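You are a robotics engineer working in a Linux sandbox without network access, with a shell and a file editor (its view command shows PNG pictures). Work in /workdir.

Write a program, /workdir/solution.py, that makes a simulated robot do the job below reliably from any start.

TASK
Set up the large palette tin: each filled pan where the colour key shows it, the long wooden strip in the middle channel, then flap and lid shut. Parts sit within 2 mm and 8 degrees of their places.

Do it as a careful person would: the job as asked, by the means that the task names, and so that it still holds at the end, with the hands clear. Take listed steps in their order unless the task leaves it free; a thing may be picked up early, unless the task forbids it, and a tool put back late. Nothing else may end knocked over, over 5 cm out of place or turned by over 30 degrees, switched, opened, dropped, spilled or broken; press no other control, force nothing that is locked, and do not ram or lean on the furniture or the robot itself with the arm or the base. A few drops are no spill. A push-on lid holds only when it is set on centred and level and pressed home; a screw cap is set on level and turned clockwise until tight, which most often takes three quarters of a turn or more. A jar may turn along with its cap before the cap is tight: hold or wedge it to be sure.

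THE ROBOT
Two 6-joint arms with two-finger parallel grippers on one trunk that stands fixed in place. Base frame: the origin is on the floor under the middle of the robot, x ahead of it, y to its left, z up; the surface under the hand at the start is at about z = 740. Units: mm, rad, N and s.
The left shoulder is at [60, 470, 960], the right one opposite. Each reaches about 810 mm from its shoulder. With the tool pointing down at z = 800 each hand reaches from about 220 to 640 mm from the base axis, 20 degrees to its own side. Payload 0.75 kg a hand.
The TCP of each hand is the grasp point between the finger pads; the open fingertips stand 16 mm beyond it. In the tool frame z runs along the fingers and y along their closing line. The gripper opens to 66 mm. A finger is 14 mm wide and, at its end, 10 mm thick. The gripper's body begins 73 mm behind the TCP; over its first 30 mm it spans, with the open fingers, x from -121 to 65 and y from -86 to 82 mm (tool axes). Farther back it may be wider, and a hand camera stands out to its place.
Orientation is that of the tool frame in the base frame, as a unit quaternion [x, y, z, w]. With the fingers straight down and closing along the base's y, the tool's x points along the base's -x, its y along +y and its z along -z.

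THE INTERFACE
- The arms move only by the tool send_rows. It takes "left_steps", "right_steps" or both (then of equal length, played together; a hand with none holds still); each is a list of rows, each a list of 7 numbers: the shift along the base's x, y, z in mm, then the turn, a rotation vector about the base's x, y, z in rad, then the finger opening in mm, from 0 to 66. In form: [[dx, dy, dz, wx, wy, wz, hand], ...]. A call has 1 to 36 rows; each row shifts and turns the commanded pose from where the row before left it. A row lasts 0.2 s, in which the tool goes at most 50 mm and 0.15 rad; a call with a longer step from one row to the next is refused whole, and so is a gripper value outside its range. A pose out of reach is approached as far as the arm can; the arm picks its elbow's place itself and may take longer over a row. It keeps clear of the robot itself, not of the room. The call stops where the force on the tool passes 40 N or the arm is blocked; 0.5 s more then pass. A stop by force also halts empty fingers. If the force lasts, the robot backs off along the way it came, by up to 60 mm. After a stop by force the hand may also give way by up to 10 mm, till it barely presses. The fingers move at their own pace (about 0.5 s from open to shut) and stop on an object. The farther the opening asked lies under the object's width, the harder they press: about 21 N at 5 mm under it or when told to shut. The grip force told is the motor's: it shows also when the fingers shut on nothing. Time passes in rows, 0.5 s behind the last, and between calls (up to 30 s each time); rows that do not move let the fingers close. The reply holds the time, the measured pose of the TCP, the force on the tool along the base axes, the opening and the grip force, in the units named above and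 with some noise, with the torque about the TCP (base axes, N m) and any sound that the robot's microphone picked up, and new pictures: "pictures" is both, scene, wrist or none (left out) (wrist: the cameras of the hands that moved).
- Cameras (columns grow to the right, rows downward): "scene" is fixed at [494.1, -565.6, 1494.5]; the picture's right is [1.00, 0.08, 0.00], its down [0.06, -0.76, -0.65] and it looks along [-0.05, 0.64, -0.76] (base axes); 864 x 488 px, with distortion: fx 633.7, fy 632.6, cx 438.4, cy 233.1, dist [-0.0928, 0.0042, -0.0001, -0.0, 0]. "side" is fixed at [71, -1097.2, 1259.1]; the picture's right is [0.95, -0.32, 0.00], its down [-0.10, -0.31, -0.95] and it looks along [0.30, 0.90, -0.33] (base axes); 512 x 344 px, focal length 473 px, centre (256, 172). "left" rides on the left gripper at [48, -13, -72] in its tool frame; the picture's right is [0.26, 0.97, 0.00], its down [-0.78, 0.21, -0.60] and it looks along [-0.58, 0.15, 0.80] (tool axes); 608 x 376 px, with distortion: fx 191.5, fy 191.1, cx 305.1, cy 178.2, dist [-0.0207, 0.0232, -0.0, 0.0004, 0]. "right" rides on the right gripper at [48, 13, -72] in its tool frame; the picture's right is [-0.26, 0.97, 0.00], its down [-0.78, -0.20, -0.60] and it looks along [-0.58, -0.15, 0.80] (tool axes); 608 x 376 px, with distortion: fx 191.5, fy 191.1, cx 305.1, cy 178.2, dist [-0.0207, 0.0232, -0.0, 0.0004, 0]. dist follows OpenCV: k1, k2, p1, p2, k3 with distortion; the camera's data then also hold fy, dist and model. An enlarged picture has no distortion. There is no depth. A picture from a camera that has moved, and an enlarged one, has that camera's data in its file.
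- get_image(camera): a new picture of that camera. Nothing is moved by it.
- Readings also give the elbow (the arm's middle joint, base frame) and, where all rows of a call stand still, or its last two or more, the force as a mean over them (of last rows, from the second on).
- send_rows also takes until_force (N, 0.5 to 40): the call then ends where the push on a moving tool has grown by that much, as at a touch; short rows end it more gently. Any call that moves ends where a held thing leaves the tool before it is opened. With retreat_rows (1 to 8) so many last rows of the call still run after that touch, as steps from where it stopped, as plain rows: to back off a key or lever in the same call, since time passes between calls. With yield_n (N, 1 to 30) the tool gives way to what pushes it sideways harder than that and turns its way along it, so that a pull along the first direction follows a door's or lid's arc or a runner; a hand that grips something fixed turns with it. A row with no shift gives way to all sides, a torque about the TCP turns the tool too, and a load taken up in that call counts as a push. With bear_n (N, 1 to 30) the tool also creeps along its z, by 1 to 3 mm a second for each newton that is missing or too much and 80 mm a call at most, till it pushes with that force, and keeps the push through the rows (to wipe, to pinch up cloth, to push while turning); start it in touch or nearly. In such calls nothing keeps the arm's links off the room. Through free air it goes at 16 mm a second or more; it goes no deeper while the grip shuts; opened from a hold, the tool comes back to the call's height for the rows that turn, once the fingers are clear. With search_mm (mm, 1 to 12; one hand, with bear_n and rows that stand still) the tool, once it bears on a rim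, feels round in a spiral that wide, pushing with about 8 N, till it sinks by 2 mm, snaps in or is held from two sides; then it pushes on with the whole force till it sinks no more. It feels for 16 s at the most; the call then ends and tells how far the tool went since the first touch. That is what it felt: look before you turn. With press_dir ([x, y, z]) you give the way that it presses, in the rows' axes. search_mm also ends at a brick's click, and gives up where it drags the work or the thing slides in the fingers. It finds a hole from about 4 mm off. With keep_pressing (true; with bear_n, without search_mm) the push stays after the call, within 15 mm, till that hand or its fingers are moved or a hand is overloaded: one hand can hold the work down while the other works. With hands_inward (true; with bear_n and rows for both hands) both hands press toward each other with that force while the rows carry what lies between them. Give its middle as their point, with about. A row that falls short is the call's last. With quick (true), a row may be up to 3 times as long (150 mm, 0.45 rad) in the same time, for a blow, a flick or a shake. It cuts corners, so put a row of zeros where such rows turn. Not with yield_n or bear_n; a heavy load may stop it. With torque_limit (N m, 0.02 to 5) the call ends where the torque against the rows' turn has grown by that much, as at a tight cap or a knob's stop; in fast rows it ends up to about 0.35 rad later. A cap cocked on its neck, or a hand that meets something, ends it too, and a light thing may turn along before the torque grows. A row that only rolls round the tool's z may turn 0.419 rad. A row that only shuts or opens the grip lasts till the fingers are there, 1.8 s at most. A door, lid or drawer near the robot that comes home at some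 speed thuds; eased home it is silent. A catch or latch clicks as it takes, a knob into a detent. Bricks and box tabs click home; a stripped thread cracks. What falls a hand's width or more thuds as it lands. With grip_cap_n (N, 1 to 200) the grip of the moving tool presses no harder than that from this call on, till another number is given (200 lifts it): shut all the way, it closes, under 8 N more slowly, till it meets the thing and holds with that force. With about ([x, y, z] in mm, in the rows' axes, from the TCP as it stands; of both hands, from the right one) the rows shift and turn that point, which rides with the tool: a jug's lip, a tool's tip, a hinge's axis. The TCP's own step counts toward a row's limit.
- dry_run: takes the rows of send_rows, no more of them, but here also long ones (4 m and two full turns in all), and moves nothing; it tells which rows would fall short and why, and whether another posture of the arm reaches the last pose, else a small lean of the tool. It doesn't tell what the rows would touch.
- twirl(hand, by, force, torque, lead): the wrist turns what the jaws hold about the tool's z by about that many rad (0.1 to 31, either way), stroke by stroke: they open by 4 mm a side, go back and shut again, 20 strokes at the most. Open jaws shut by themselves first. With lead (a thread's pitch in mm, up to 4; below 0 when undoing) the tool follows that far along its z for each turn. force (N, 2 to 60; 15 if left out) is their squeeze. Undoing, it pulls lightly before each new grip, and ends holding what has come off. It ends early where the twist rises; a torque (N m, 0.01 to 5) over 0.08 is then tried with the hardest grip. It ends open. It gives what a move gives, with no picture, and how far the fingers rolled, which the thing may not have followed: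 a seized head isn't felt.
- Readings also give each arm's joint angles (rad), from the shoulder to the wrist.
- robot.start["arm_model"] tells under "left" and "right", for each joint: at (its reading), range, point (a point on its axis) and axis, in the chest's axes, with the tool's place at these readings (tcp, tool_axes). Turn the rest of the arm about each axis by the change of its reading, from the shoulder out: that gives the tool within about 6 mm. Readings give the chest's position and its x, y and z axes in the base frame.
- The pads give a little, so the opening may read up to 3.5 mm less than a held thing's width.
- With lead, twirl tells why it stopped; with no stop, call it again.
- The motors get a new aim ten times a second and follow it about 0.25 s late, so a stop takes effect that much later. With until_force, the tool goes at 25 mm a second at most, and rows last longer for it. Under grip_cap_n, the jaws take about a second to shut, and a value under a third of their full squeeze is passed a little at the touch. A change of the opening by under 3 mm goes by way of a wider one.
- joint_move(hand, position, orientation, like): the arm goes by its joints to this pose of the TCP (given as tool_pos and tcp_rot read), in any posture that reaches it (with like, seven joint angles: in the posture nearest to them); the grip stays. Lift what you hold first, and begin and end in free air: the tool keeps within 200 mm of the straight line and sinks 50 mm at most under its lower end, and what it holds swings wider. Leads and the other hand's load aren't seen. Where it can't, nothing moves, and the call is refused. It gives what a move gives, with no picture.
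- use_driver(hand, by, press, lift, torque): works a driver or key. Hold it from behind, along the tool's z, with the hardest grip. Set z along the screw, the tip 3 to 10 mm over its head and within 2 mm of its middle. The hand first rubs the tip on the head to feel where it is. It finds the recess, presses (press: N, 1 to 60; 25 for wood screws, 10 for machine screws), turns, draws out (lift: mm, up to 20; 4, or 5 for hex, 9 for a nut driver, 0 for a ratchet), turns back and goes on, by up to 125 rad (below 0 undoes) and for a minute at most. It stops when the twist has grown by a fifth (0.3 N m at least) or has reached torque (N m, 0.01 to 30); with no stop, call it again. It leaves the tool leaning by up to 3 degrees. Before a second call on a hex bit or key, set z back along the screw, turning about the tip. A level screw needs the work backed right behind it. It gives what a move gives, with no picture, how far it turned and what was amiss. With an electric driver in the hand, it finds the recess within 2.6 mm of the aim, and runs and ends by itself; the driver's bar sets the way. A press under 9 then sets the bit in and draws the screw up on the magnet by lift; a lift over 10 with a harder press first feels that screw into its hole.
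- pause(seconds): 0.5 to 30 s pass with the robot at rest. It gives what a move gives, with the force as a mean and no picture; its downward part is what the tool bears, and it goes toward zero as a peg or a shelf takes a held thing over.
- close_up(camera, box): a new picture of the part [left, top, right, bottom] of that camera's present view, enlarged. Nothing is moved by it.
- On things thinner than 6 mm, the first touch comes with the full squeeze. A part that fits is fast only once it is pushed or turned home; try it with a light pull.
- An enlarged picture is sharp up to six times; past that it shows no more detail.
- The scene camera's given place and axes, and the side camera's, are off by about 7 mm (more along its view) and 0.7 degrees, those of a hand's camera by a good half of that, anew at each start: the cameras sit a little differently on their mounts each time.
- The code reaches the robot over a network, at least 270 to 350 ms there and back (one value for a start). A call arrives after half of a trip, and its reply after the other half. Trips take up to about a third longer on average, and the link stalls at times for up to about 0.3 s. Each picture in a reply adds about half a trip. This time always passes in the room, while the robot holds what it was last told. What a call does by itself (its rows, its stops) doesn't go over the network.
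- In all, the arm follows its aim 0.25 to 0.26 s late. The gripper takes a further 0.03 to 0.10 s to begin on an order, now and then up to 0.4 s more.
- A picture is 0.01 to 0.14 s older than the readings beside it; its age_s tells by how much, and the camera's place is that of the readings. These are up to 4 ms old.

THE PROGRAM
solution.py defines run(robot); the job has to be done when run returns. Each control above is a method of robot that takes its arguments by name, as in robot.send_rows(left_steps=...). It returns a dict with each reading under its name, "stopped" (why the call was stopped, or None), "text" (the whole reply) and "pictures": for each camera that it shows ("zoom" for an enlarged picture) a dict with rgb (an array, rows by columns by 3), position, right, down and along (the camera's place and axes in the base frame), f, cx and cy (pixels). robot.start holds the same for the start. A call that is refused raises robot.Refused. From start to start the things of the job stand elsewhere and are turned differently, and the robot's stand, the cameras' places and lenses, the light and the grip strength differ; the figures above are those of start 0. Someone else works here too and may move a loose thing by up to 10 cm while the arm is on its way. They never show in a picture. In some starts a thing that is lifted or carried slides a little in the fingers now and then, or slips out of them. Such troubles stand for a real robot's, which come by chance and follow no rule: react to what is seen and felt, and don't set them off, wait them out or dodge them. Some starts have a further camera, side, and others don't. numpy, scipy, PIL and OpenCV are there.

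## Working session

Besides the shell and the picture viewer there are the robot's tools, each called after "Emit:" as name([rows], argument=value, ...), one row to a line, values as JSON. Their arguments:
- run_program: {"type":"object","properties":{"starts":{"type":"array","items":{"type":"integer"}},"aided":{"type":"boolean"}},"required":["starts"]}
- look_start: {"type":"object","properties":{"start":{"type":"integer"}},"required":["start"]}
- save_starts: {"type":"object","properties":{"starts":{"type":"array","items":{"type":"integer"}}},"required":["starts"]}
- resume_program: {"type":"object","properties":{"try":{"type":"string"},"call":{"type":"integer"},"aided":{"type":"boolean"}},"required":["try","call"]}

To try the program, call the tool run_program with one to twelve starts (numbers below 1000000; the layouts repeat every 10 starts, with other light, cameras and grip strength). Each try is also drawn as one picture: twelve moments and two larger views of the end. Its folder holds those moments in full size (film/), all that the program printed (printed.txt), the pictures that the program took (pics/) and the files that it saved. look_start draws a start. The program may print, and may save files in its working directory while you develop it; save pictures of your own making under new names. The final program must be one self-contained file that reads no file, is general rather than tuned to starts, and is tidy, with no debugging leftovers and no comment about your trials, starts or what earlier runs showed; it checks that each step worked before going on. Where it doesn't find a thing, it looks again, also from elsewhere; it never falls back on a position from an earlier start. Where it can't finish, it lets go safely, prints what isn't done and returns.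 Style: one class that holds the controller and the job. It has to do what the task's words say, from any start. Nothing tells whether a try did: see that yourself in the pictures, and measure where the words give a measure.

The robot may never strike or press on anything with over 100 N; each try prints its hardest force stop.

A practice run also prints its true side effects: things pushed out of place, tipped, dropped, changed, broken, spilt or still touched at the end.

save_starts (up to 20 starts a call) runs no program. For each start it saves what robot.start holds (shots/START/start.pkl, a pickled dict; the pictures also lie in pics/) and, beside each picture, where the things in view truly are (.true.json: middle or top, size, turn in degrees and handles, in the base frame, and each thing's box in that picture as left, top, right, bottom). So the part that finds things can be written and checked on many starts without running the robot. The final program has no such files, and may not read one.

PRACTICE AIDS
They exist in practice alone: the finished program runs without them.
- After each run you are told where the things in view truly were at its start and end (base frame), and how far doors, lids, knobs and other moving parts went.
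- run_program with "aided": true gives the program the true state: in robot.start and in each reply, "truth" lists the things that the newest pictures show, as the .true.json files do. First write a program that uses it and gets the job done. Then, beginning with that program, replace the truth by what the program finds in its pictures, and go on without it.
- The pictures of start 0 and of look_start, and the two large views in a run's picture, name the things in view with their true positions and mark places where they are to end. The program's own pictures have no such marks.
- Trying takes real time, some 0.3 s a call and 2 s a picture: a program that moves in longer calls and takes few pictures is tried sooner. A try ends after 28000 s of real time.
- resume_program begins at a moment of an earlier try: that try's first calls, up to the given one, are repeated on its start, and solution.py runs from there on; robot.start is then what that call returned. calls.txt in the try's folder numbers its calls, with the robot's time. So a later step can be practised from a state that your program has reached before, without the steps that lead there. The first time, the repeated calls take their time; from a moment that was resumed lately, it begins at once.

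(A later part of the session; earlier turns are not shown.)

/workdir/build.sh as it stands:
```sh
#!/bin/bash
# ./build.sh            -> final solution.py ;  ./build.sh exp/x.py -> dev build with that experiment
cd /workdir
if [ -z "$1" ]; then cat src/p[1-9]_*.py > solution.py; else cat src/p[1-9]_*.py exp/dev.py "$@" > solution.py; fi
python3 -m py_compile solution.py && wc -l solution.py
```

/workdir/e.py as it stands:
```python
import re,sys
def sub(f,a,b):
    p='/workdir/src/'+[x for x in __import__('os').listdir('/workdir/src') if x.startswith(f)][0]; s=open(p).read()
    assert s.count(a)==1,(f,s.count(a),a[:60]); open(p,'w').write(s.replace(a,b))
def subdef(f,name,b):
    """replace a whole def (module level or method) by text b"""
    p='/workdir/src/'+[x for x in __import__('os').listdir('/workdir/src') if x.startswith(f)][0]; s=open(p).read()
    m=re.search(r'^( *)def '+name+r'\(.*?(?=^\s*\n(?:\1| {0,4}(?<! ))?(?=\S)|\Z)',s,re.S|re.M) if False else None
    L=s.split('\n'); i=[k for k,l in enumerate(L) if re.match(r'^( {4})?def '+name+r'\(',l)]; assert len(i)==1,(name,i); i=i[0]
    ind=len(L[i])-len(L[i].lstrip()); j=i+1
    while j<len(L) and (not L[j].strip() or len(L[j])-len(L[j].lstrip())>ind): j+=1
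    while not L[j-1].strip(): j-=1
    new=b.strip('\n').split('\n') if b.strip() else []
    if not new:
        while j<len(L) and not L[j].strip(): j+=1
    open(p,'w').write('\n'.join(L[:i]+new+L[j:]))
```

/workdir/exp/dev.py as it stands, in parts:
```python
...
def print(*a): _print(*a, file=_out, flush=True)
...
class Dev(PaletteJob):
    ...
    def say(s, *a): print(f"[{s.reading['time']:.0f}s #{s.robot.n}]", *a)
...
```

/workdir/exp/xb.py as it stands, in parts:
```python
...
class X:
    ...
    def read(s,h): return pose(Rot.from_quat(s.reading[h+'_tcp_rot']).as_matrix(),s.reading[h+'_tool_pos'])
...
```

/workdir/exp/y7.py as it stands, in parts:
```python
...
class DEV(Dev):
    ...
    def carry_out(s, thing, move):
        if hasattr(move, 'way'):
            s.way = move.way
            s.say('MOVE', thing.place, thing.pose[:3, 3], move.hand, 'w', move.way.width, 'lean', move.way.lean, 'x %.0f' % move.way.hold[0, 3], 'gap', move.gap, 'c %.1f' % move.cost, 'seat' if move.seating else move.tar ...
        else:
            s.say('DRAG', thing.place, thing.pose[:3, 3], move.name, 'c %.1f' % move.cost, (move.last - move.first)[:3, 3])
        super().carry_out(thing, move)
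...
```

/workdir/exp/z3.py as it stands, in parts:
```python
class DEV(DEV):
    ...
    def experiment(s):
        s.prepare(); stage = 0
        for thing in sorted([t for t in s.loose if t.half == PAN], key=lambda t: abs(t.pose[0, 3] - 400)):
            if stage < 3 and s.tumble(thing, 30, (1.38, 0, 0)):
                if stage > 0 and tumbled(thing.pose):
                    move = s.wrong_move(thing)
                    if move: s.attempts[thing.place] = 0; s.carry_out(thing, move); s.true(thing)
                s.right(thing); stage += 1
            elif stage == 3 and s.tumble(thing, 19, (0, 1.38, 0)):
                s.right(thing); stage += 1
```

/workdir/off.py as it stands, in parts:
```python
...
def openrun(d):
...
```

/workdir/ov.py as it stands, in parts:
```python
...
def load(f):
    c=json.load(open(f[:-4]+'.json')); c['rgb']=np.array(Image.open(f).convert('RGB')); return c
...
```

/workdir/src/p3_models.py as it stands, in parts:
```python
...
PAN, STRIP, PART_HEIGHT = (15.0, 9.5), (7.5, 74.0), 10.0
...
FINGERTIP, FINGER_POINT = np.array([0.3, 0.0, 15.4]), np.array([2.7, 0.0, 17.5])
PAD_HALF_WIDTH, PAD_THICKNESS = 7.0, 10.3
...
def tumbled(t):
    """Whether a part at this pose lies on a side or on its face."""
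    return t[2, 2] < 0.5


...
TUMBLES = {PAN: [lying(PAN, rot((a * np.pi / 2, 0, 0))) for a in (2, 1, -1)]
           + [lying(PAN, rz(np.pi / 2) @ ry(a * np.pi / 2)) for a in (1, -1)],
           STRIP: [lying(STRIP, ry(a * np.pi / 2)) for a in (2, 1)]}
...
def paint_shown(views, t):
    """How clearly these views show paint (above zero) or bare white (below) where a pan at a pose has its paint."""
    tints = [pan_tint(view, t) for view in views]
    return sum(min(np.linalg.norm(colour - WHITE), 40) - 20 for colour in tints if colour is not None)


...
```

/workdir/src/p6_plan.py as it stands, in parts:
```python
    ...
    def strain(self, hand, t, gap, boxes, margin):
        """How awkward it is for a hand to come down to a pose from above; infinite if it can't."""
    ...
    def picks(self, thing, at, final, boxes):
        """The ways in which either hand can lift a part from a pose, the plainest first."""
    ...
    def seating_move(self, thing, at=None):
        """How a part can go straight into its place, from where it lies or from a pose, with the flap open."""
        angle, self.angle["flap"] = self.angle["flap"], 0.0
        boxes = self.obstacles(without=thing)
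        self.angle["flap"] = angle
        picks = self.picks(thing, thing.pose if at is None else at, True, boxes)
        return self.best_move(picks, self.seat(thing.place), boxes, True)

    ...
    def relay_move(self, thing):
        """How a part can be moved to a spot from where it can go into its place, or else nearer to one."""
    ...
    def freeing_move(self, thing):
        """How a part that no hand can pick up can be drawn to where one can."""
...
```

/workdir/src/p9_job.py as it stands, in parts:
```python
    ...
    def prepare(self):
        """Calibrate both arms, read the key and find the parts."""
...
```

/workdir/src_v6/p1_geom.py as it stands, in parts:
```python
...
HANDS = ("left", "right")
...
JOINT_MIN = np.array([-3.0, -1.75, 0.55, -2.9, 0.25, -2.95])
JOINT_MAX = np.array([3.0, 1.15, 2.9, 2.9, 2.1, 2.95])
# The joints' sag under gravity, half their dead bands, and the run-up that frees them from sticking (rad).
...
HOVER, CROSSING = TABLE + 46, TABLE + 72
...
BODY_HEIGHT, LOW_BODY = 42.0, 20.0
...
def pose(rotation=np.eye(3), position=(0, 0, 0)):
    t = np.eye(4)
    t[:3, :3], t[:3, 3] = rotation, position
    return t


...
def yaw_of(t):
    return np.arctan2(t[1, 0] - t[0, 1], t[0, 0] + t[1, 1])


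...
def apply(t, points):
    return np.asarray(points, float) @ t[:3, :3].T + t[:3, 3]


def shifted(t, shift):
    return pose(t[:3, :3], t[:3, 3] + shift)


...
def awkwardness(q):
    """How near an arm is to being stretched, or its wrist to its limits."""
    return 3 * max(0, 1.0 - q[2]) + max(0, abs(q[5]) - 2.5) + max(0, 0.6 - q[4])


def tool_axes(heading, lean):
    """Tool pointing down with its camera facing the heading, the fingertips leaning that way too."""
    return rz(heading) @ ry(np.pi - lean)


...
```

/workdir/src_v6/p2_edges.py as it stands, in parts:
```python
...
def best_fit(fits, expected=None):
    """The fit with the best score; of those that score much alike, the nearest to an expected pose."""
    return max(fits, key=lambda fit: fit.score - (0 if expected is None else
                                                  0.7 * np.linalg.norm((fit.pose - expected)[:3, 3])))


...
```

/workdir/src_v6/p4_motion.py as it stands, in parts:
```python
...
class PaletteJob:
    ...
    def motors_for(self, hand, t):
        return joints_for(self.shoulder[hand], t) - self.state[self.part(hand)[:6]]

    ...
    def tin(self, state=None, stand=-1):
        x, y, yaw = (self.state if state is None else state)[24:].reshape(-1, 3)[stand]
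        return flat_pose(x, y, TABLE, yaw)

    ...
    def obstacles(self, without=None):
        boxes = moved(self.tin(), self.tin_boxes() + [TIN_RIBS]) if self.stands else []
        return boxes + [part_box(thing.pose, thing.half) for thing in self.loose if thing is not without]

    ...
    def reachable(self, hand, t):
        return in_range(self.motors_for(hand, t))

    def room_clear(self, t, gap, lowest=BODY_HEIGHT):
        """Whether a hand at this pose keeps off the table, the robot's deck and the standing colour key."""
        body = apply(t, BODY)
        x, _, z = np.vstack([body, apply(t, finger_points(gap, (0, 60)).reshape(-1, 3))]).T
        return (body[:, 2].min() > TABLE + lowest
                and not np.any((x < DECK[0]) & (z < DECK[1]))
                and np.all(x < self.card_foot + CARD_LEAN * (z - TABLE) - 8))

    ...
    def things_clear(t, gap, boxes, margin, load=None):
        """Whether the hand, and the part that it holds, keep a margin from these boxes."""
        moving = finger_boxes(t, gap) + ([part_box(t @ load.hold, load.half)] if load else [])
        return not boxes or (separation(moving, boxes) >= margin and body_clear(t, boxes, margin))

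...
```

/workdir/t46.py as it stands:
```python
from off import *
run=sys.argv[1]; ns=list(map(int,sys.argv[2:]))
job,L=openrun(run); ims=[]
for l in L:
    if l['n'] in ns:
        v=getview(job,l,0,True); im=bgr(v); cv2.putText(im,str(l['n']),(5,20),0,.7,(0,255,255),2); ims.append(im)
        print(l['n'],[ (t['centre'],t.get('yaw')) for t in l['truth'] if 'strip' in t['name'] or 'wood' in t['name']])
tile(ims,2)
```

View /workdir/my/m.png

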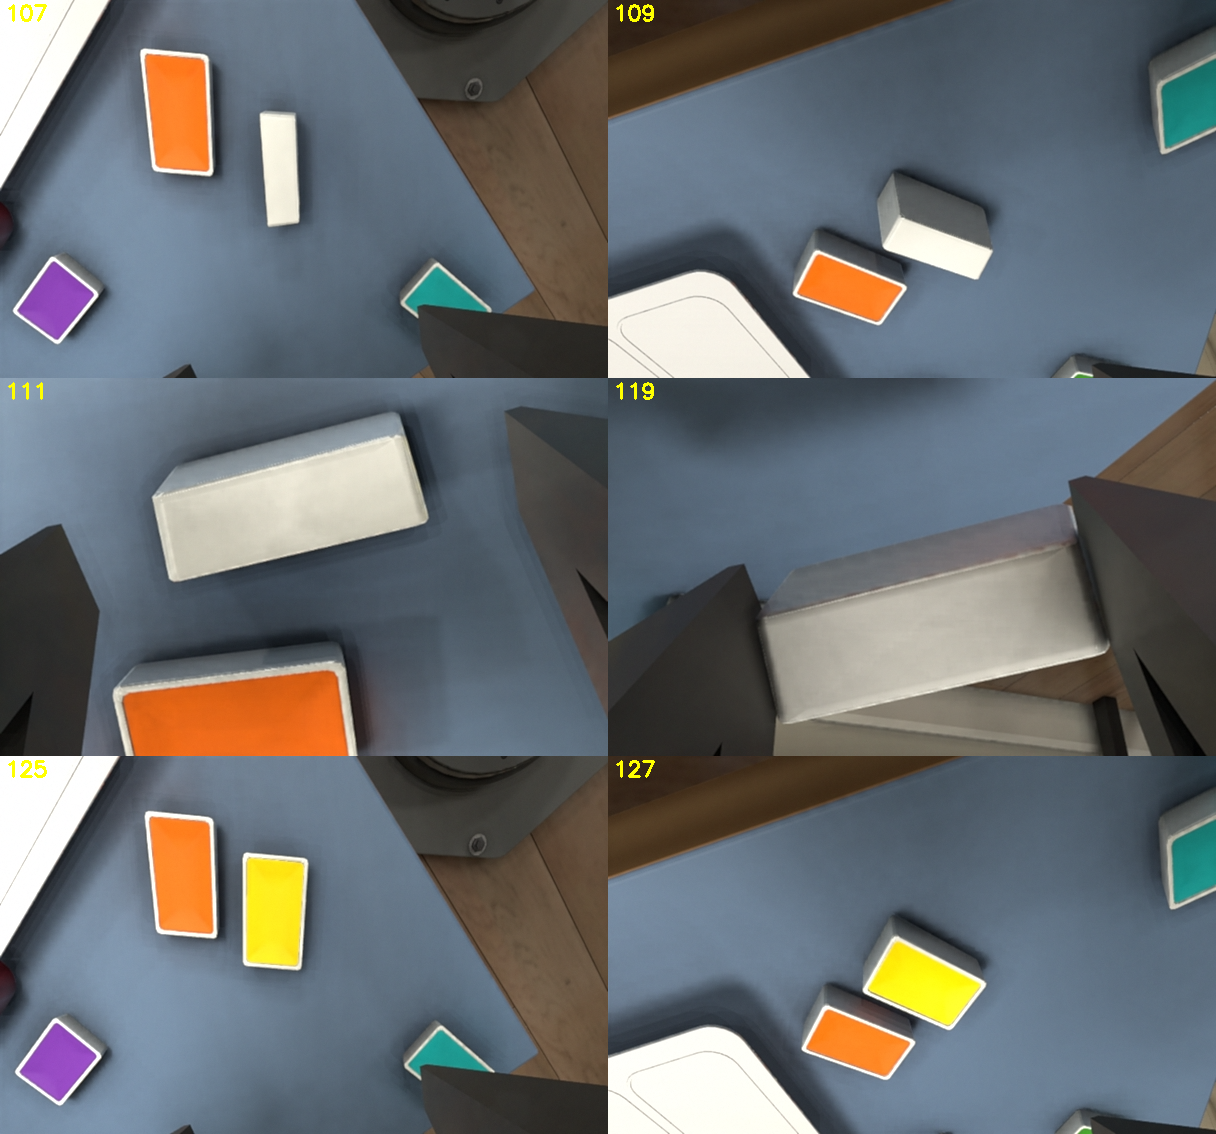

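```bash
cd /workdir && sed -n 335,440p src/p3_models.py; cat off.py | head -40
```

```text
def strip_places(top):
    """Likely places of the strip: a bar of wood's colour with none round it, partly out of sight if need be."""
    wood = wooden(top.rgb) & top.valid

    def score(band):
        inside = np.minimum.reduce([band(1, 0, y, 5, 11) for y in (-60, -30, 0, 30, 60)])
        beside = band(0, 20, 0, 2, 70) + band(0, -20, 0, 2, 70) + band(0, 0, 87, 5, 3) + band(0, 0, -87, 5, 3)
        return inside - 2 * beside + 0.6 * band(0, 0, 0, 9, 78) - 0.8

    return best_places(top, [wood, wood | ~top.valid], score, np.radians(np.arange(0, 180, 3)), 3, 20)


def paint_places(top, wanted):
    """Likely places of a pan with paint of this tint, whatever it lies on."""
    pale = top.rgb.min(axis=2)
    white = top.rgb[pale >= np.percentile(pale, 97)].mean(axis=0) + 1
    likeness = np.exp(-np.linalg.norm(tint(top.rgb, white) - wanted, axis=2) / 25) * top.valid

    def score(band):
        around = [band(0, *side) for side in ((17, 0, 1, 7), (-17, 0, 1, 7), (0, 11.5, 12, 1), (0, -11.5, 12, 1))]
        return np.minimum(band(0, 6, 0, 6, 6), band(0, -6, 0, 6, 6)) - sum(around) / 4

    return best_places(top, [likeness], score, np.radians(np.arange(0, 180, 10)), 4, 8)


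def colour_at(view, t, half_x, half_y):
    """Median colour of a flat patch round a pose, or None if it is out of sight."""
    x, y = np.meshgrid(np.linspace(-half_x, half_x, 15), np.linspace(-half_y, half_y, 15))
    points = apply(t, np.dstack([x, y, 0 * x]))
    free = in_sight(view, points)
    return np.median(sample(view.rgb, project(view, points))[free], axis=0) if free.mean() > 0.5 else None


def tint(colour, white):
    """A paint's colour against a white beside it, in CIE Lab with lightness weighted down."""
    share = np.clip(0.9 * colour / white, 0, 1).astype(np.float32)
    return cv2.cvtColor(share.reshape(1, -1, 3), cv2.COLOR_RGB2Lab).reshape(share.shape) * (0.7, 1, 1)


def pan_tint(view, t):
    """The tint of the paint in a pan at this pose, or None if it is out of sight."""
    paint = colour_at(view, t @ pose(position=(0, 0, 9.4)), 10.5, 5.5)
    rim = apply(t, outline(14.4, 8.9, 1.2, PART_HEIGHT, 1.0)[None, :, 0])
    whites = sample(view.rgb, project(view, rim))[in_sight(view, rim)]
    if paint is None or len(whites) < 20 or t[:3, 2] @ unit(view.camera[:3, 3] - t[:3, 3]) < 0.25:
        return None
    return tint(paint, whites[np.argsort(whites.min(axis=1))[len(whites) * 2 // 3:]].mean(axis=0))


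def whitish(thing):
    """Whether a part is a pan whose paint hardly differs from its rim."""
    return thing.half == PAN and thing.tint[0] - np.hypot(*thing.tint[1:]) > 46


def resembles(view, fit, thing):
    """Whether a fit is clear enough to be this part, and of its colour as far as that shows."""
    if thing.half == STRIP:
        colour = colour_at(view, fit.pose @ pose(position=(0, 0, PART_HEIGHT)), 4, 60)
        return fit.share > 0.6 and (colour is None or wooden(colour))
    colour = None if tumbled(fit.pose) else pan_tint(view, fit.pose)
    return (fit.share > (0.45 if whitish(thing) else 0.62)
            and (colour is None or np.linalg.norm(colour - thing.tint) < SAME_TINT))


def fit_part(views, half, guess, spread, reaches, boxes=(), shaded=False):
    """Fit a pan or the strip, which these boxes may partly hide. Of a tumbled one, only the silhouette counts."""
    def edges_from(eye):
        if not tumbled(guess):
            return showing(SHADED_PAN if shaded else PART_EDGES[half], eye, near)
        return showing(faced(showing(BOX_EDGES[half], eye), 1), eye, near)

    near = [box for box in moved(inverse(guess), boxes) if distance_to(box, RIMS[half]) < 25]
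    if tumbled(guess):
        spread = (np.reshape(spread, (2, 3)) @ np.abs(guess[:3, :3])).ravel()
    return fit_pose(views, edges_from, guess, spread, reaches, "pale" if half == PAN else "warm")


def paint_shown(views, t):
    """How clearly these views show paint (above zero) or bare white (below) where a pan at a pose has its paint."""
    tints = [pan_tint(view, t) for view in views]
    return sum(min(np.linalg.norm(colour - WHITE), 40) - 20 for colour in tints if colour is not None)


def fit_tumbled(views, half, point, boxes):
    """The pose of a part that lies on a side or on its face on the table round a point, or None."""
    eye, top, fits = views[0].camera[:3, 3], top_view(views[0], point[2], point, 60 + half[1], 1.0), []
    for (_, t), tumble in product(paint_places(top, WHITE) if half == PAN else strip_places(top), TUMBLES[half]):
        height = 1.5 * apply(tumble, (0, 0, PART_HEIGHT / 2))[2]
        x, y, _ = eye + (t[:3, 3] - eye) * (TABLE + height - eye[2]) / (top.z - eye[2])
        for turn in (0, 0.3, -0.3) if half == PAN else (0,):
            fit = fit_part(views, half, flat_pose(x, y, TABLE, yaw_of(t) + turn) @ tumble,
                           (5, 5, 2, 0.01, 0.01, 0.3), (5, 3, 2, 1, 0.7), boxes)
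            level = fit.pose @ inverse(tumble)
            fit.pose = flat_pose(*level[:2, 3], TABLE, yaw_of(level)) @ tumble
            if fit.share > 0.7 and fit.count > 60 and separation([part_box(fit.pose, half)], boxes) > -3:
                fit.score = fit.share + (0.001 * paint_shown(views, fit.pose) if half == PAN else 0)
                fits.append(fit)
    t = best_fit(fits).pose if fits else None
    if fits and t[2, 2] < -0.5 and (half == STRIP or paint_shown(views, t @ TUMBLES[PAN][0]) > 0):
        return None
    return t


def share_met(view, t, edges):
    """The share of these edges that a view shows, with their object at a pose."""
# offline harness: rebuild views of a dev run
import pickle,glob,json,sys,os
src=''.join(open(f).read() for f in sorted(glob.glob('/workdir/src/p[1-9]_*.py')))
exec(src)
from ov import load
np.set_printoptions(precision=2,suppress=True,linewidth=170)
def openrun(d):
    d=d if '/' in d else glob.glob('/workdir/runs/'+d+'*')[0]
    R=pickle.load(open(d+'/log.pkl','rb')); F=sorted(glob.glob(d+'/pics/*zoom.png'),key=lambda f:int(os.path.basename(f).split('_')[0]))
    F=[f for f in F if json.load(open(f[:-3]+'json'))['position'][2]<1200]
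    job=PaletteJob.__new__(PaletteJob); job.shoulder=R['shoulder']; job.nominal_mount=R['mount']; job.state=R['state']; job.doubt=R['doubt']; job.key=R['key']
    job.loose=[]; job.seated={}; job.angle={n:0. for n in LEAVES}; job.held={h:None for h in HANDS}; job.sightings=[]; job.attempts=Counter(); job.card_foot=R['foot']
    job.ground=R['ground'].astype(float); job.bare=R['bare']; job.R=R
    for l,f in zip(R['log'],F): l['file']=f
    return job,R['log']
def getview(job,l,margin=1.5,own=False):
    if own: job.state=l['state']
    v=make_view(load(l['file']),job.camera(l['hand'],l['motors'])); v.hand,v.motors=l['hand'],l['motors']; job.angle=dict(l['angle'])
    job.seated={k:SimpleNamespace(half=STRIP if k=='strip' else PAN,place=k,seat=SEATS[k]) for k in l['seated']}
    if margin:
        for backs in ((0,50),(50,80)):
            for f in finger_points(l['gap'],backs): cover(v,apply(job.tool(v.hand,v.motors),f),margin)
    return v
def at_of(l,z=740):
    p=l['points']; c=p.mean(0); d=p[2]-p[0]
    return flat_pose(c[0],c[1],z,np.arctan2(d[1],d[0]))
def bgr(v,scale=1): return cv2.resize(v.rgb[...,::-1].astype(np.uint8),None,fx=scale,fy=scale,interpolation=cv2.INTER_CUBIC)
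def dots(im,v,P,scale=1,col=(0,255,0),r=12):
    P=P[:,0] if P.ndim==3 else P
    for u in project(v,P):
        if abs(u).max()<3000: cv2.circle(im,tuple(int(round(x)) for x in ((u+.5)*scale-.5)*16),r,col,-1,cv2.LINE_AA,4)
    return im
def tile(ims,cols,out='/workdir/my/m.png'):
    h=max(i.shape[0] for i in ims); w=max(i.shape[1] for i in ims)
    W=np.zeros((h*((len(ims)+cols-1)//cols),w*cols,3),np.uint8)
    for k,i in enumerate(ims): W[k//cols*h:k//cols*h+i.shape[0],k%cols*w:k%cols*w+i.shape[1]]=i
    cv2.imwrite(out,W)
def truth(k):
    T={}
    for f in glob.glob(f'/workdir/shots/{k%10}/pics/*.true.json'):
```

```bash
cd /workdir && cat > /tmp/ed.py <<'EOF'
exec(open('/workdir/e.py').read())
sub('p3','''                fit.score = fit.share + (0.001 * paint_shown(views, fit.pose) if half == PAN else 0)
                fits.append(fit)
    t = best_fit(fits).pose if fits else None
    if fits and t[2, 2] < -0.5 and (half == STRIP or paint_shown(views, t @ TUMBLES[PAN][0]) > 0):
        return None
    return t
''','''                fits.append(fit)
    if not fits:
        return None
    t = max(fits, key=lambda fit: fit.share).pose
    t = max(t, t @ TUMBLES[half][0], key=lambda t: paint_shown(views, t) if half == PAN else t[2, 2])
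    return t if tumbled(t) else None
''')
EOF
python3 /tmp/ed.py && python3 - <<'EOF'
s=open('/workdir/exp/z3.py').read()
s=s.replace('''        s.prepare(); stage = 0
''','''        s.prepare(); stage = 1
        thing = min(s.loose, key=lambda t: np.hypot(*(t.pose[:2, 3] - (602, -16))))
        if np.hypot(*(thing.pose[:2, 3] - (602, -16))) < 20:
            for k in range(4):
                if thing.place in s.seated: break
                move = s.seating_move(thing) or s.relay_move(thing) or s.freeing_move(thing)
                s.carry_out(thing, move)
                s.say([(t['centre'], t.get('yaw')) for t in s.robot.now or [] if 'pan' in t['name'] and t['centre'][0] > 540])
                if getattr(move, 'way', None): break
            return
''').replace("elif stage == 3 and","elif stage == 30 and")
open('/workdir/exp/z3.py','w').write(s)
EOF
grep -n "def best_fit" -A8 src/p*.py; ./build.sh exp/y7.py exp/z3.py
```

```text
src/p2_edges.py:166:def best_fit(fits, expected=None):
src/p2_edges.py-167-    """The fit with the best score; of those that score much alike, the nearest to an expected pose."""
src/p2_edges.py-168-    return max(fits, key=lambda fit: fit.score - (0 if expected is None else
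src/p2_edges.py-169-                                                  0.7 * np.linalg.norm((fit.pose - expected)[:3, 3])))
src/p2_edges.py-170-
src/p2_edges.py-171-
src/p2_edges.py-172-def fit_noise(fit, view, wobble):
src/p2_edges.py-173-    """The covariance of a fitted pose in its own axes, with the camera's pose wobbling by so much."""
src/p2_edges.py-174-    t = inverse(view.camera) @ fit.pose
2395 solution.py
```

Emit:
run_program(starts=[64,74,63,61], aided=true)

```text
start 64: the program ran to its end; ended at 119 s after 50 calls; force stops 0; side effects: none; picture: runs/032_start64/film.png
truly, at the start (base frame, mm): large palette tin middle [420.0, -55.0, 748.0], turned -90.0 degrees; filled pan middle [270.0, 103.0, 745.0], turned 103.0 degrees; filled pan middle [385.0, -179.0, 745.0], turned -88.0 degrees; filled pan middle [430.0, 148.0, 745.0], turned 91.0 degrees; filled pan middle [269.0, -198.0, 745.0], turned -144.0 degrees; filled pan middle [514.0, -182.0, 745.0], turned -64.0 degrees; filled pan middle [447.0, -216.0, 745.0], turned 159.0 degrees; filled pan middle [287.0, -37.0, 745.0], turned -121.0 degrees; filled pan middle [488.0, 142.0, 745.0], turned 94.0 degrees; filled pan middle [587.0, -153.0, 745.0], turned -54.0 degrees; filled pan middle [573.0, -238.0, 745.0], turned -27.0 degrees; filled pan middle [333.0, -135.0, 745.0], turned 144.0 degrees; filled pan middle [306.0, -246.0, 745.0], turned 72.0 degrees; filled pan middle [243.0, -279.0, 745.0], turned 98.0 degrees; filled pan middle [602.0, -16.0, 745.0], turned -67.0 degrees; long wooden strip middle [516.0, 63.0, 745.0], turned 0.0 degrees
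truly, at the end (base frame, mm): large palette tin middle [420.0, -55.0, 748.0], turned -90.0 degrees; filled pan middle [270.0, 103.0, 745.0], turned 103.0 degrees; filled pan middle [385.0, -179.0, 745.0], turned -88.0 degrees; filled pan middle [430.0, 148.0, 745.0], turned 91.0 degrees; filled pan middle [269.0, -198.0, 745.0], turned -144.0 degrees; filled pan middle [514.0, -182.0, 745.0], turned -64.0 degrees; filled pan middle [447.0, -216.0, 745.0], turned 159.0 degrees; filled pan middle [287.0, -37.0, 745.0], turned -121.0 degrees; filled pan middle [488.0, 142.0, 745.0], turned 94.0 degrees; filled pan middle [587.0, -153.0, 745.0], turned -54.0 degrees; filled pan middle [573.0, -238.0, 745.0], turned -27.0 degrees; filled pan middle [333.0, -135.0, 745.0], turned 144.0 degrees; filled pan middle [306.0, -246.0, 745.0], turned 72.0 degrees; filled pan middle [243.0, -279.0, 745.0], turned 98.0 degrees; filled pan middle [602.0, -16.0, 745.0], turned -67.0 degrees; long wooden strip middle [516.0, 63.0, 745.0], turned 0.0 degrees
EXC

start 74: the program ran to its end; ended at 114 s after 50 calls; force stops 0; side effects: none; picture: runs/032_start74/film.png
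truly, at the start (base frame, mm): large palette tin middle [420.0, -55.0, 748.0], turned -90.0 degrees; filled pan middle [270.0, 103.0, 745.0], turned 103.0 degrees; filled pan middle [386.0, -179.0, 745.0], turned -88.0 degrees; filled pan middle [430.0, 148.0, 745.0], turned 91.0 degrees; filled pan middle [269.0, -197.0, 745.0], turned -144.0 degrees; filled pan middle [514.0, -182.0, 745.0], turned -64.0 degrees; filled pan middle [448.0, -216.0, 745.0], turned 159.0 degrees; filled pan middle [287.0, -37.0, 745.0], turned -121.0 degrees; filled pan middle [488.0, 142.0, 745.0], turned 94.0 degrees; filled pan middle [587.0, -153.0, 745.0], turned -53.0 degrees; filled pan middle [573.0, -238.0, 745.0], turned -27.0 degrees; filled pan middle [333.0, -135.0, 745.0], turned 144.0 degrees; filled pan middle [306.0, -246.0, 745.0], turned 72.0 degrees; filled pan middle [243.0, -279.0, 745.0], turned 98.0 degrees; filled pan middle [602.0, -15.0, 745.0], turned -67.0 degrees; long wooden strip middle [516.0, 63.0, 745.0], turned 0.0 degrees
truly, at the end (base frame, mm): large palette tin middle [420.0, -55.0, 748.0], turned -90.0 degrees; filled pan middle [270.0, 103.0, 745.0], turned 103.0 degrees; filled pan middle [386.0, -179.0, 745.0], turned -88.0 degrees; filled pan middle [430.0, 148.0, 745.0], turned 91.0 degrees; filled pan middle [269.0, -197.0, 745.0], turned -144.0 degrees; filled pan middle [514.0, -182.0, 745.0], turned -64.0 degrees; filled pan middle [448.0, -216.0, 745.0], turned 159.0 degrees; filled pan middle [287.0, -37.0, 745.0], turned -121.0 degrees; filled pan middle [488.0, 142.0, 745.0], turned 94.0 degrees; filled pan middle [587.0, -153.0, 745.0], turned -53.0 degrees; filled pan middle [573.0, -238.0, 745.0], turned -27.0 degrees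; filled pan middle [333.0, -135.0, 745.0], turned 144.0 degrees; filled pan middle [306.0, -246.0, 745.0], turned 72.0 degrees; filled pan middle [243.0, -279.0, 745.0], turned 98.0 degrees; filled pan middle [602.0, -15.0, 745.0], turned -67.0 degrees; long wooden strip middle [516.0, 63.0, 745.0], turned 0.0 degrees
EXC

start 63: the program ran to its end; ended at 463 s after 173 calls; force stops 0; side effects: none; picture: runs/032_start63/film.png
truly, at the start (base frame, mm): large palette tin middle [450.0, -108.0, 748.0], turned -89.0 degrees; filled pan middle [351.0, 53.0, 745.0], turned 96.0 degrees; filled pan middle [476.0, 58.0, 745.0], turned 82.0 degrees; filled pan middle [331.0, -7.0, 745.0], turned -47.0 degrees; filled pan middle [460.0, -285.0, 745.0], turned -161.0 degrees; filled pan middle [561.0, -204.0, 745.0], turned -75.0 degrees; filled pan middle [423.0, -231.0, 745.0], turned 166.0 degrees; filled pan middle [605.0, 63.0, 745.0], turned -35.0 degrees; filled pan middle [304.0, 97.0, 745.0], turned -169.0 degrees; filled pan middle [418.0, 69.0, 745.0], turned 142.0 degrees; filled pan middle [512.0, -284.0, 745.0], turned 140.0 degrees; filled pan middle [351.0, -193.0, 745.0], turned -81.0 degrees; filled pan middle [626.0, -284.0, 745.0], turned 171.0 degrees; filled pan middle [565.0, -260.0, 745.0], turned 163.0 degrees; filled pan middle [542.0, 73.0, 745.0], turned -148.0 degrees; long wooden strip middle [555.0, 6.0, 745.0], turned -1.0 degrees
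truly, at the end (base frame, mm): large palette tin middle [450.0, -108.0, 748.0], turned -89.0 degrees; filled pan middle [351.0, 53.0, 745.0], turned 96.0 degrees; filled pan middle [476.0, 58.0, 745.0], turned 82.0 degrees; filled pan middle [331.0, -7.0, 745.0], turned -47.0 degrees; filled pan middle [460.0, -285.0, 745.0], turned -161.0 degrees; filled pan middle [561.0, -204.0, 745.0], turned -75.0 degrees; filled pan middle [381.0, 95.0, 745.0], turned -111.0 degrees; filled pan middle [605.0, 63.0, 745.0], turned -35.0 degrees; filled pan middle [304.0, 97.0, 745.0], turned -169.0 degrees; filled pan middle [418.0, 69.0, 745.0], turned 142.0 degrees; filled pan middle [512.0, -284.0, 745.0], turned 140.0 degrees; filled pan middle [351.0, -193.0, 745.0], turned -81.0 degrees; filled pan middle [626.0, -284.0, 745.0], turned 171.0 degrees; filled pan middle [565.0, -260.0, 745.0], turned 163.0 degrees; filled pan middle [542.0, 73.0, 745.0], turned -148.0 degrees; long wooden strip middle [555.0, 6.0, 745.0], turned -1.0 degrees

start 61: the program ran to its end; ended at 256 s after 102 calls; force stops 0; side effects: none; picture: runs/032_start61/film.png
truly, at the start (base frame, mm): large palette tin middle [441.0, -44.0, 748.0], turned -92.0 degrees; filled pan middle [294.0, 110.0, 745.0], turned 21.0 degrees; filled pan middle [405.0, -226.0, 745.0], turned -54.0 degrees; filled pan middle [351.0, 126.0, 745.0], turned 15.0 degrees; filled pan middle [245.0, -230.0, 745.0], turned 121.0 degrees; filled pan middle [552.0, -144.0, 745.0], turned -86.0 degrees; filled pan middle [511.0, -222.0, 745.0], turned -52.0 degrees; filled pan middle [268.0, -1.0, 745.0], turned -105.0 degrees; filled pan middle [320.0, 36.0, 745.0], turned -84.0 degrees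; filled pan middle [305.0, -96.0, 745.0], turned 161.0 degrees; filled pan middle [390.0, -165.0, 745.0], turned -177.0 degrees; filled pan middle [520.0, 145.0, 745.0], turned 134.0 degrees; filled pan middle [338.0, -154.0, 745.0], turned 113.0 degrees; filled pan middle [452.0, 112.0, 745.0], turned 77.0 degrees; long wooden strip middle [490.0, 68.0, 745.0], turned -3.0 degrees; large tin flap middle [344.0, -41.0, 757.0], turned to 180.0 degrees (shut 0.0, open 180.0)
truly, at the end (base frame, mm): large palette tin middle [441.0, -44.0, 748.0], turned -92.0 degrees; filled pan middle [294.0, 110.0, 745.0], turned 21.0 degrees; filled pan middle [270.0, -77.0, 745.0], turned 0.0 degrees; filled pan middle [351.0, 126.0, 745.0], turned 15.0 degrees; filled pan middle [245.0, -230.0, 745.0], turned 121.0 degrees; filled pan middle [552.0, -144.0, 745.0], turned -86.0 degrees; filled pan middle [511.0, -222.0, 745.0], turned -52.0 degrees; filled pan middle [318.0, -37.0, 745.0], turned 8.0 degrees; filled pan middle [268.0, -1.0, 745.0], turned -105.0 degrees; filled pan middle [320.0, 36.0, 745.0], turned -84.0 degrees; filled pan middle [305.0, -96.0, 745.0], turned 161.0 degrees; filled pan middle [261.0, 52.0, 749.0], turned 136.0 degrees; filled pan middle [520.0, 145.0, 745.0], turned 134.0 degrees; filled pan middle [338.0, -154.0, 745.0], turned 113.0 degrees; filled pan middle [452.0, 112.0, 745.0], turned 77.0 degrees; long wooden strip middle [490.0, 68.0, 745.0], turned -3.0 degrees
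truly, parts that move: large tin flap turns from 0 (shut) to 180 (open) degrees: 180 at the start, 180 to 180 on the way, 180 at the end; large tin lid turns from 0 (shut) to 180 (open) degrees: 180 at the start, 180 to 180 on the way, 180 at the end
```

```bash
cd /workdir && for k in 64 63 61; do tail -n +5 runs/032_start$k/dev.txt | cut -c1-190; done
```

```text
[118s #50] SURVEY 13 ['strip', 12, 0, 2, 1, 11, 10, 8, 9, 7, 4, 5, 6] foot 638.0 dt [False, 4, 8, 4, 6, 6, 5, 2, 2, 16, 4, 1, 3]
Traceback (most recent call last):
  File "solution.py", line 2246, in run
    try: job.experiment()
         ~~~~~~~~~~~~~~^^
  File "solution.py", line 2384, in experiment
    s.carry_out(thing, move)
    ~~~~~~~~~~~^^^^^^^^^^^^^
  File "solution.py", line 2265, in carry_out
    s.say('DRAG', thing.place, thing.pose[:3, 3], move.name, 'c %.1f' % move.cost, (move.last - move.first)[:3, 3])
                                                  ^^^^^^^^^
AttributeError: 'NoneType' object has no attribute 'name'

[109s #50] SURVEY 14 [8, 2, 12, 10, 5, 1, 7, 6, 4, 13, 9, 'strip', 0, 11] foot 682.0 dt [8, 2, 6, 7, 5, 4, 7, 3, 2, 5, 3, False, 5, 6]
[109s #50] MOVE 12 [ 420.1 -230.3  740. ] right w 30.0 lean 43 x 7 gap 42.0 c 9.1 [389.8  12.9]
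[142s #60]   hold [ 0.1  1.1 -0. ] [-0.2 -0.2 -0.1]
[161s #68]   locate 12 True [388.    8.8 749.5] [(0.0, 0)]
[161s #68]     NOW 12 [388.2   3.8 749.5] up [ 0. -1.  0.] yaw 2 ([391.0, 4.0, 749.0], -89.0, [19.0, 30.0, 10.0])
[161s #68] MOVE 12 [388.    8.8 749.5] left w 30.0 lean -14 x -6 gap 42.0 c 0.3 [372.9  84.9]
[201s #78]   hold [ 0.  -1.4 -2.9] [13.4 -0.1  0.2]
[218s #86]   locate 12 False False [(0.0, 0)]
[218s #86]   find_tin left
[265s #105] SURVEY 13 [8, 2, 10, 1, 5, 7, 4, 9, 6, 13, 'strip', 0, 11] foot 682.0 dt [6, 2, 7, 4, 5, 8, 2, 8, 4, 5, False, 4, 6]
[275s #109]   locate 12 False False [(0.0, 0)]
[291s #114]   locate 12 True [377.8  95.8 750. ] [(0.0, 0)]
[291s #114]     NOW 12 [377.8  95.8 745. ] up [ 0.  0. -1.] yaw 160 ([381.0, 95.0, 745.0], -111.0, [19.0, 30.0, 10.0])
[291s #114] RIGHTING to z -1.00
[291s #114] MOVE 12 [377.8  95.8 750. ] left w 19.0 lean 0 x 0 gap 31.0 c 0.0 [390.  24.]
[310s #116]   refit None [(0.5, 50)]
[310s #116]   pick failed 30.9
[317s #120]   locate 12 False False [(0.0, 0)]
[317s #120]   find_tin left
[362s #139] SURVEY 13 [8, 2, 10, 1, 5, 7, 6, 9, 4, 13, 'strip', 0, 11] foot 682.0 dt [10, 2, 7, 4, 5, 7, 4, 2, 2, 4, False, 2, 7]
[371s #143]   locate 12 False False [(0.0, 0)]
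[388s #148]   locate 12 False False [(0.0, 0)]
[404s #153]   locate 12 False False [(0.1, 16)]
[415s #157]   locate 12 False False [(0.01, 1)]
[426s #161]   locate 12 False False [(0.0, 0)]
[438s #165]   locate 12 False False [(0.0, 0)]
[450s #169]   locate 12 False False [(0.0, 0)]
[462s #173]   locate 12 False False [(0.0, 0)]
[462s #173]     NOW 12 [377.8  95.8 745. ] up [ 0.  0. -1.] yaw 160 ([381.0, 95.0, 745.0], -111.0, [19.0, 30.0, 10.0])
[114s #50] SURVEY 12 [0, 5, 12, 6, 9, 'strip', 8, 7, 3, 4, 11, 10] foot 614.0 dt [8, 5, 11, 5, 13, False, 7, 15, 12, 8, 10, 12]
[114s #50] MOVE 8 [ 405.7 -226.1  740. ] right w 30.0 lean 43 x 7 gap 42.0 c 9.0 [257.1 -55.8]
[144s #60]   hold [ 0.3  2.1 -1.1] [0.7 1.4 0.8]
[161s #68]   locate 8 True [270.2 -56.9 749.5] [(0.0, 0)]
[161s #68]     NOW 8 [265.2 -57.1 749.5] up [-1. -0. -0.] yaw 91 ([262.0, -58.0, 749.0], -178.0, [19.0, 30.0, 10.0])
[161s #68] MOVE 8 [270.2 -56.9 749.5] right w 30.0 lean -14 x -6 gap 42.0 c 0.3 [258.7 -71.9]
[174s #70]   refit [-1.5 -0.8 -0. ] [(0.74, 74)]
[193s #77]   hold [-0.4  3.4 -1. ] [2.1 0.1 0.2]
[212s #85]   locate 8 True [271.8 -76.6 740. ] [(0.95, 313)]
[212s #85]     NOW 8 [271.8 -76.6 745. ] up [0. 0. 1.] yaw 90 ([270.0, -77.0, 745.0], 0.0, [19.0, 30.0, 10.0])
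[212s #85] MOVE 3 [ 390.3 -165.   740. ] right w 30.0 lean 43 x 7 gap 36.0 c 10.5 [258.7  59.6]
[236s #94]   hold [ 0.4  3.1 -1. ] [0.4 0.3 1.4]
[255s #102]   locate 3 True [306.4   4.  745.3] [(0.67, 70)]
[255s #102]     NOW 3 [307.6   3.9 750.1] up [ 0.2 -0.   1. ] yaw 87 ([320.0, 36.0, 745.0], -84.0, [19.0, 30.0, 10.0])
```

```bash
cd /workdir && cat > t55.py <<'EOF'
from off import *
job,L=openrun(sys.argv[1]); job.loose=[SimpleNamespace(**d) for d in job.R['loose']]
thing=min(job.loose,key=lambda t:np.hypot(*(t.pose[:2,3]-(602,-16)))); print(thing.pose[:3,3],np.degrees(yaw_of(thing.pose)),job.tin()[:3,3],job.card_foot,job.state[:6],job.state[12:18])
boxes=job.obstacles(without=thing); point=apply(thing.pose,(0,0,10))
for hand in HANDS:
  for lean in (0.45,0.55,0.62,0.68,0.73,0.8):
    out=[]
    for h in np.radians(np.arange(0,91,11.25))*(1 if hand=='right' else -1):
        axes=tool_axes(h,lean); t=pose(axes,point-axes@(FINGERTIP+(PAD_HALF_WIDTH,0,0)))
        q=job.motors_for(hand,t)
        out.append('%3.0f:'%np.degrees(h)+(''.join(str(i) for i in range(6) if not JOINT_MIN[i]<=q[i]<=JOINT_MAX[i])+'H'*(not job.reachable(hand,shifted(t,(0,0,CROSSING-t[2,3]))))+'R'*(not job.room_clear(t,0,LOW_BODY))+'T'*(not job.things_clear(t,0,boxes,.5)) or 'ok%.1f'%job.strain(hand,t,0,boxes,.5)).ljust(6))
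    print(hand,lean,' '.join(out))
print('picks',[(p.hand,p.way.lean,p.way.width) for p in job.picks(thing,thing.pose,False,boxes)])
print(job.freeing_move(thing))
print([ (t.pose[:2,3].round()) for t in job.loose])
EOF
python3 t55.py 032_start64; sed -n 204,215p src/p3_models.py; sed -n 515,541p src/p3_models.py
```

```text
[603.99  -5.85 740.  ] 23.222184538403013 [425.04 -48.97 740.  ] 638.0 [ 0.01 -0.    0.01 -0.   -0.    0.  ] [-0.02 -0.   -0.01  0.09 -0.03 -0.07]
left 0.45  -0:12H    -11:12H    -22:12H    -34:12H    -45:12H    -56:12H    -68:12H    -79:12HR   -90:12HR  
left 0.55  -0:12H    -11:12H    -22:12H    -34:12H    -45:12H    -56:12H    -68:12H    -79:12HR   -90:12HR  
left 0.62  -0:12H    -11:12H    -22:12H    -34:12H    -45:12H    -56:12H    -68:12H    -79:12HR   -90:12HR  
left 0.68  -0:12H    -11:12H    -22:12H    -34:1H     -45:1H     -56:12H    -68:12H    -79:12HR   -90:12HR  
left 0.73  -0:12H    -11:12H    -22:1H     -34:1      -45:1      -56:1H     -68:12H    -79:12HR   -90:12HR  
left 0.8  -0:12H    -11:12H    -22:1      -34:1      -45:1      -56:1      -68:1H     -79:12HR   -90:12HR  
right 0.45   0:12H     11:12H     22:12H     34:12H     45:12H     56:12H     68:12H     79:12HR    90:12HR  
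right 0.55   0:12H     11:12H     22:12H     34:12H     45:12H     56:12H     68:12H     79:12HR    90:12HR  
right 0.62   0:12H     11:12H     22:12H     34:12H     45:12H     56:12H     68:12H     79:12HR    90:12HR  
right 0.68   0:12H     11:12H     22:1H      34:1       45:1       56:1       68:12H     79:12HR    90:12HR  
right 0.73   0:12H     11:12H     22:1       34:1       45:1       56:1       68:12H     79:12HR    90:12HR  
right 0.8   0:12H     11:1H      22:1       34:ok3.5   45:ok3.5   56:1       68:1       79:12HR    90:12HR  
picks []
None
[array([518.,  71.]), array([ 453., -210.]), array([490., 149.]), array([ 579., -230.]), array([ 592., -145.]), array([ 521., -175.]), array([ 275., -192.]), array([ 391., -173.]), array([433., 153.]), array([274., 107.]), array([ 312., -240.]), array([ 250., -273.]), array([604.,  -6.])]
# Points on the gripper's body: the finger rail, its housing, the camera, the box opposite to it, the wrist.
BODY = np.concatenate([segment((x, y * s, z), (u, v * s, w), UP, 11)[:, 0]
                       for s in (-1, 1) for (x, y, z), (u, v, w) in (
    ((24, 0, -73), (24, 90, -73)), ((-24, 0, -73), (-24, 90, -73)), ((-29, 85, -73), (29, 85, -73)),
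    ((24, 85, -70), (24, 85, -105)), ((-24, 85, -70), (-24, 85, -105)), ((30, 55, -73), (37, 15, -73)),
    ((-30, 55, -73), (-37, 15, -73)), ((46, 24, -60), (68, 24, -77)), ((50, 0, -63), (50, 24, -63)),
    ((64, 0, -74), (64, 24, -74)), ((64, 24, -74), (45, 45, -215)), ((-111, 24, -74), (-50, 20, -108)),
    ((-106, 0, -77), (-106, 24, -77)), ((-106, 24, -77), (-127, 24, -123)), ((-125, 24, -118), (-45, 45, -215)))])


def body_clear(t, boxes, margin=0):
    """Whether the gripper's body, with the tool at this pose, keeps off those of the boxes that stand up."""


@cache
def grips(half, final):
    """Ways to hold a part, the plainest first: to seat it in the tin, or else just to move it.

    The strip is held so far forward that the hand's camera sees its end.
    """
    leans = (0, -7, 7, -14, 14, -20, 20, 26) + (() if final else (32, 38, 43))
    shares, best = (0, 0.25, -0.25, 0.5, -0.5), 0.0
    if half == STRIP:
        shares, best = (0.4, 0.55, 0.7) + (() if final else (0.2, 0, -0.3)), 0.4
    ways = [SimpleNamespace(hold=grip(turn, np.radians(lean), SHALLOW if final else DEEP, share * length), half=half,
                            width=2 * width, lean=lean, cost=(lean / 25) ** 2 + 6 * (share - best) ** 2)
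            for turn, length, width in ((0, *half), (np.pi / 2, *half[::-1])) if 2 * width < OPEN
            for lean in leans for share in shares]
    return sorted(ways, key=lambda way: way.cost)


def over(t):
    """The pose above this one at which the tool hovers."""
    return shifted(t, (0, 0, max(HOVER - t[2, 3], 20)))


def on_table(t):
    """Whether a part at this pose lies flat on the table."""
    return t[2, 3] < TABLE + 2 and t[2, 2] > 0.995
```

```bash
cd /workdir && python3 - <<'EOF'
import pickle,numpy as np
S=pickle.load(open('shots/4/start.pkl','rb')); m=S['arm_model']['right']
print({k:np.round(v,3).tolist() for k,v in m.items() if k in('at','range')}); print(S['right_joint angles'])
EOF
cat >> t55.py <<'EOF'
for lean in (0.5,0.55,0.62,0.68,0.73,0.8):
    axes=tool_axes(0.7,lean); t=pose(axes,point-axes@(FINGERTIP+(PAD_HALF_WIDTH,0,0))); print(lean,job.motors_for('right',t))
print(job.motors_for('right',pose(Rotation.from_quat([-0.002, 1.0, -0.006, -0.007]).as_matrix(),[306.1, -177.9, 1062.0]))+job.state[12:18])
EOF
python3 t55.py 032_start64 | tail -7
```

```text
{'at': [0.728, 0.21, 0.0, 1.469, -0.002, 1.486, 0.724], 'range': [[-3.054, 3.054], [-1.815, 1.222], [0.0, 0.0], [0.035, 3.107], [-3.054, 3.054], [-1.833, 2.199], [-3.054, 3.054]]}
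[0.728, 0.209, 0.0, 1.468, -0.002, 1.485, 0.724]
0.5 [ 0.73  1.41  0.2  -0.09  1.07  0.08]
0.55 [ 0.73  1.41  0.2  -0.1   1.01  0.08]
0.62 [ 0.73  1.26  0.55 -0.1   0.75  0.08]
0.68 [ 0.73  1.19  0.71 -0.1   0.6   0.08]
0.73 [ 0.73  1.16  0.8  -0.1   0.49  0.08]
0.8 [ 0.73  1.12  0.91 -0.11  0.35  0.09]
[0.87 0.09 1.46 0.   1.62 0.87]
```

```bash
cd /workdir && cat > /tmp/ed.py <<'EOF'
exec(open('/workdir/e.py').read())
sub('p1','JOINT_MAX = np.array([3.0, 1.15,','JOINT_MAX = np.array([3.0, 1.195,')
sub('p1','''    """How near an arm is to being stretched, or its wrist to its limits."""
    return 3 * max(0, 1.0 - q[2]) + max(0, abs(q[5]) - 2.5) + max(0, 0.6 - q[4])''','''    """How near an arm is to being stretched, or its joints to their limits."""
    return 20 * max(0, q[1] - 1.15) + 3 * max(0, 1.0 - q[2]) + max(0, 0.6 - q[4]) + max(0, abs(q[5]) - 2.5)''')
EOF
python3 /tmp/ed.py; for k in 64 74; do python3 t55.py 032_start$k | grep -v "^left\|^0\.\|^\[arr" | grep -v "^ *\[\|^ *-\?[0-9]" | cut -c1-200; done; python3 t46.py 032_start63 84 86 112 114 116 118 120 >/dev/null; python3 - <<'EOF'
import pickle
for r in ('63','61'):
    L=pickle.load(open(f'/workdir/runs/032_start{r}/log.pkl','rb'))['log']
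    print([e['n'] for e in L if e['n']>75])
EOF
```

```text
right 0.45   0:12H     11:12H     22:12H     34:12H     45:12H     56:12H     68:12H     79:12HR    90:12HR  
right 0.55   0:12H     11:12H     22:12H     34:12H     45:12H     56:12H     68:12H     79:12HR    90:12HR  
right 0.62   0:12H     11:12H     22:12H     34:12H     45:12      56:12H     68:12H     79:12HR    90:12HR  
right 0.68   0:12H     11:12H     22:1       34:1       45:ok1.8   56:1       68:12H     79:12HR    90:12HR  
right 0.73   0:12H     11:12H     22:1       34:ok4.0   45:ok3.9   56:ok4.7   68:12      79:12HR    90:12HR  
right 0.8   0:12H     11:1       22:ok4.0   34:ok3.5   45:ok3.5   56:ok3.7   68:1       79:12HR    90:12HR  
picks []
namespace(hand='right', first=array([[ -0.52,  -0.71,   0.47, 600.61],
right 0.45   0:12H     11:12H     22:12H     34:12H     45:12H     56:12H     68:12H     79:12HR    90:12HR  
right 0.55   0:12H     11:12H     22:12H     34:12H     45:12H     56:12H     68:12H     79:12HR    90:12HR  
right 0.62   0:12H     11:12H     22:12H     34:12H     45:12H     56:12H     68:12H     79:12HR    90:12HR  
right 0.68   0:12H     11:12H     22:1       34:1       45:1       56:1       68:12H     79:12HR    90:12HR  
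right 0.73   0:12H     11:12H     22:1       34:ok4.0   45:ok4.0   56:1       68:12H     79:12HR    90:12HR  
right 0.8   0:12H     11:1       22:ok4.0   34:ok3.5   45:ok3.5   56:ok3.8   68:1       79:12HR    90:12HR  
picks []
namespace(hand='right', first=array([[ -0.52,  -0.71,   0.47, 601.75],
[78, 84, 86, 88, 90, 92, 94, 96, 99, 101, 103, 105, 107, 109, 112, 114, 116, 118, 120, 122, 124, 126, 128, 130, 133, 135, 137, 139, 141, 143, 146, 148, 151, 153, 155, 157, 159, 161, 163, 165, 167, 169, 171, 173]
[77, 83, 85, 87, 94, 100, 102]
```

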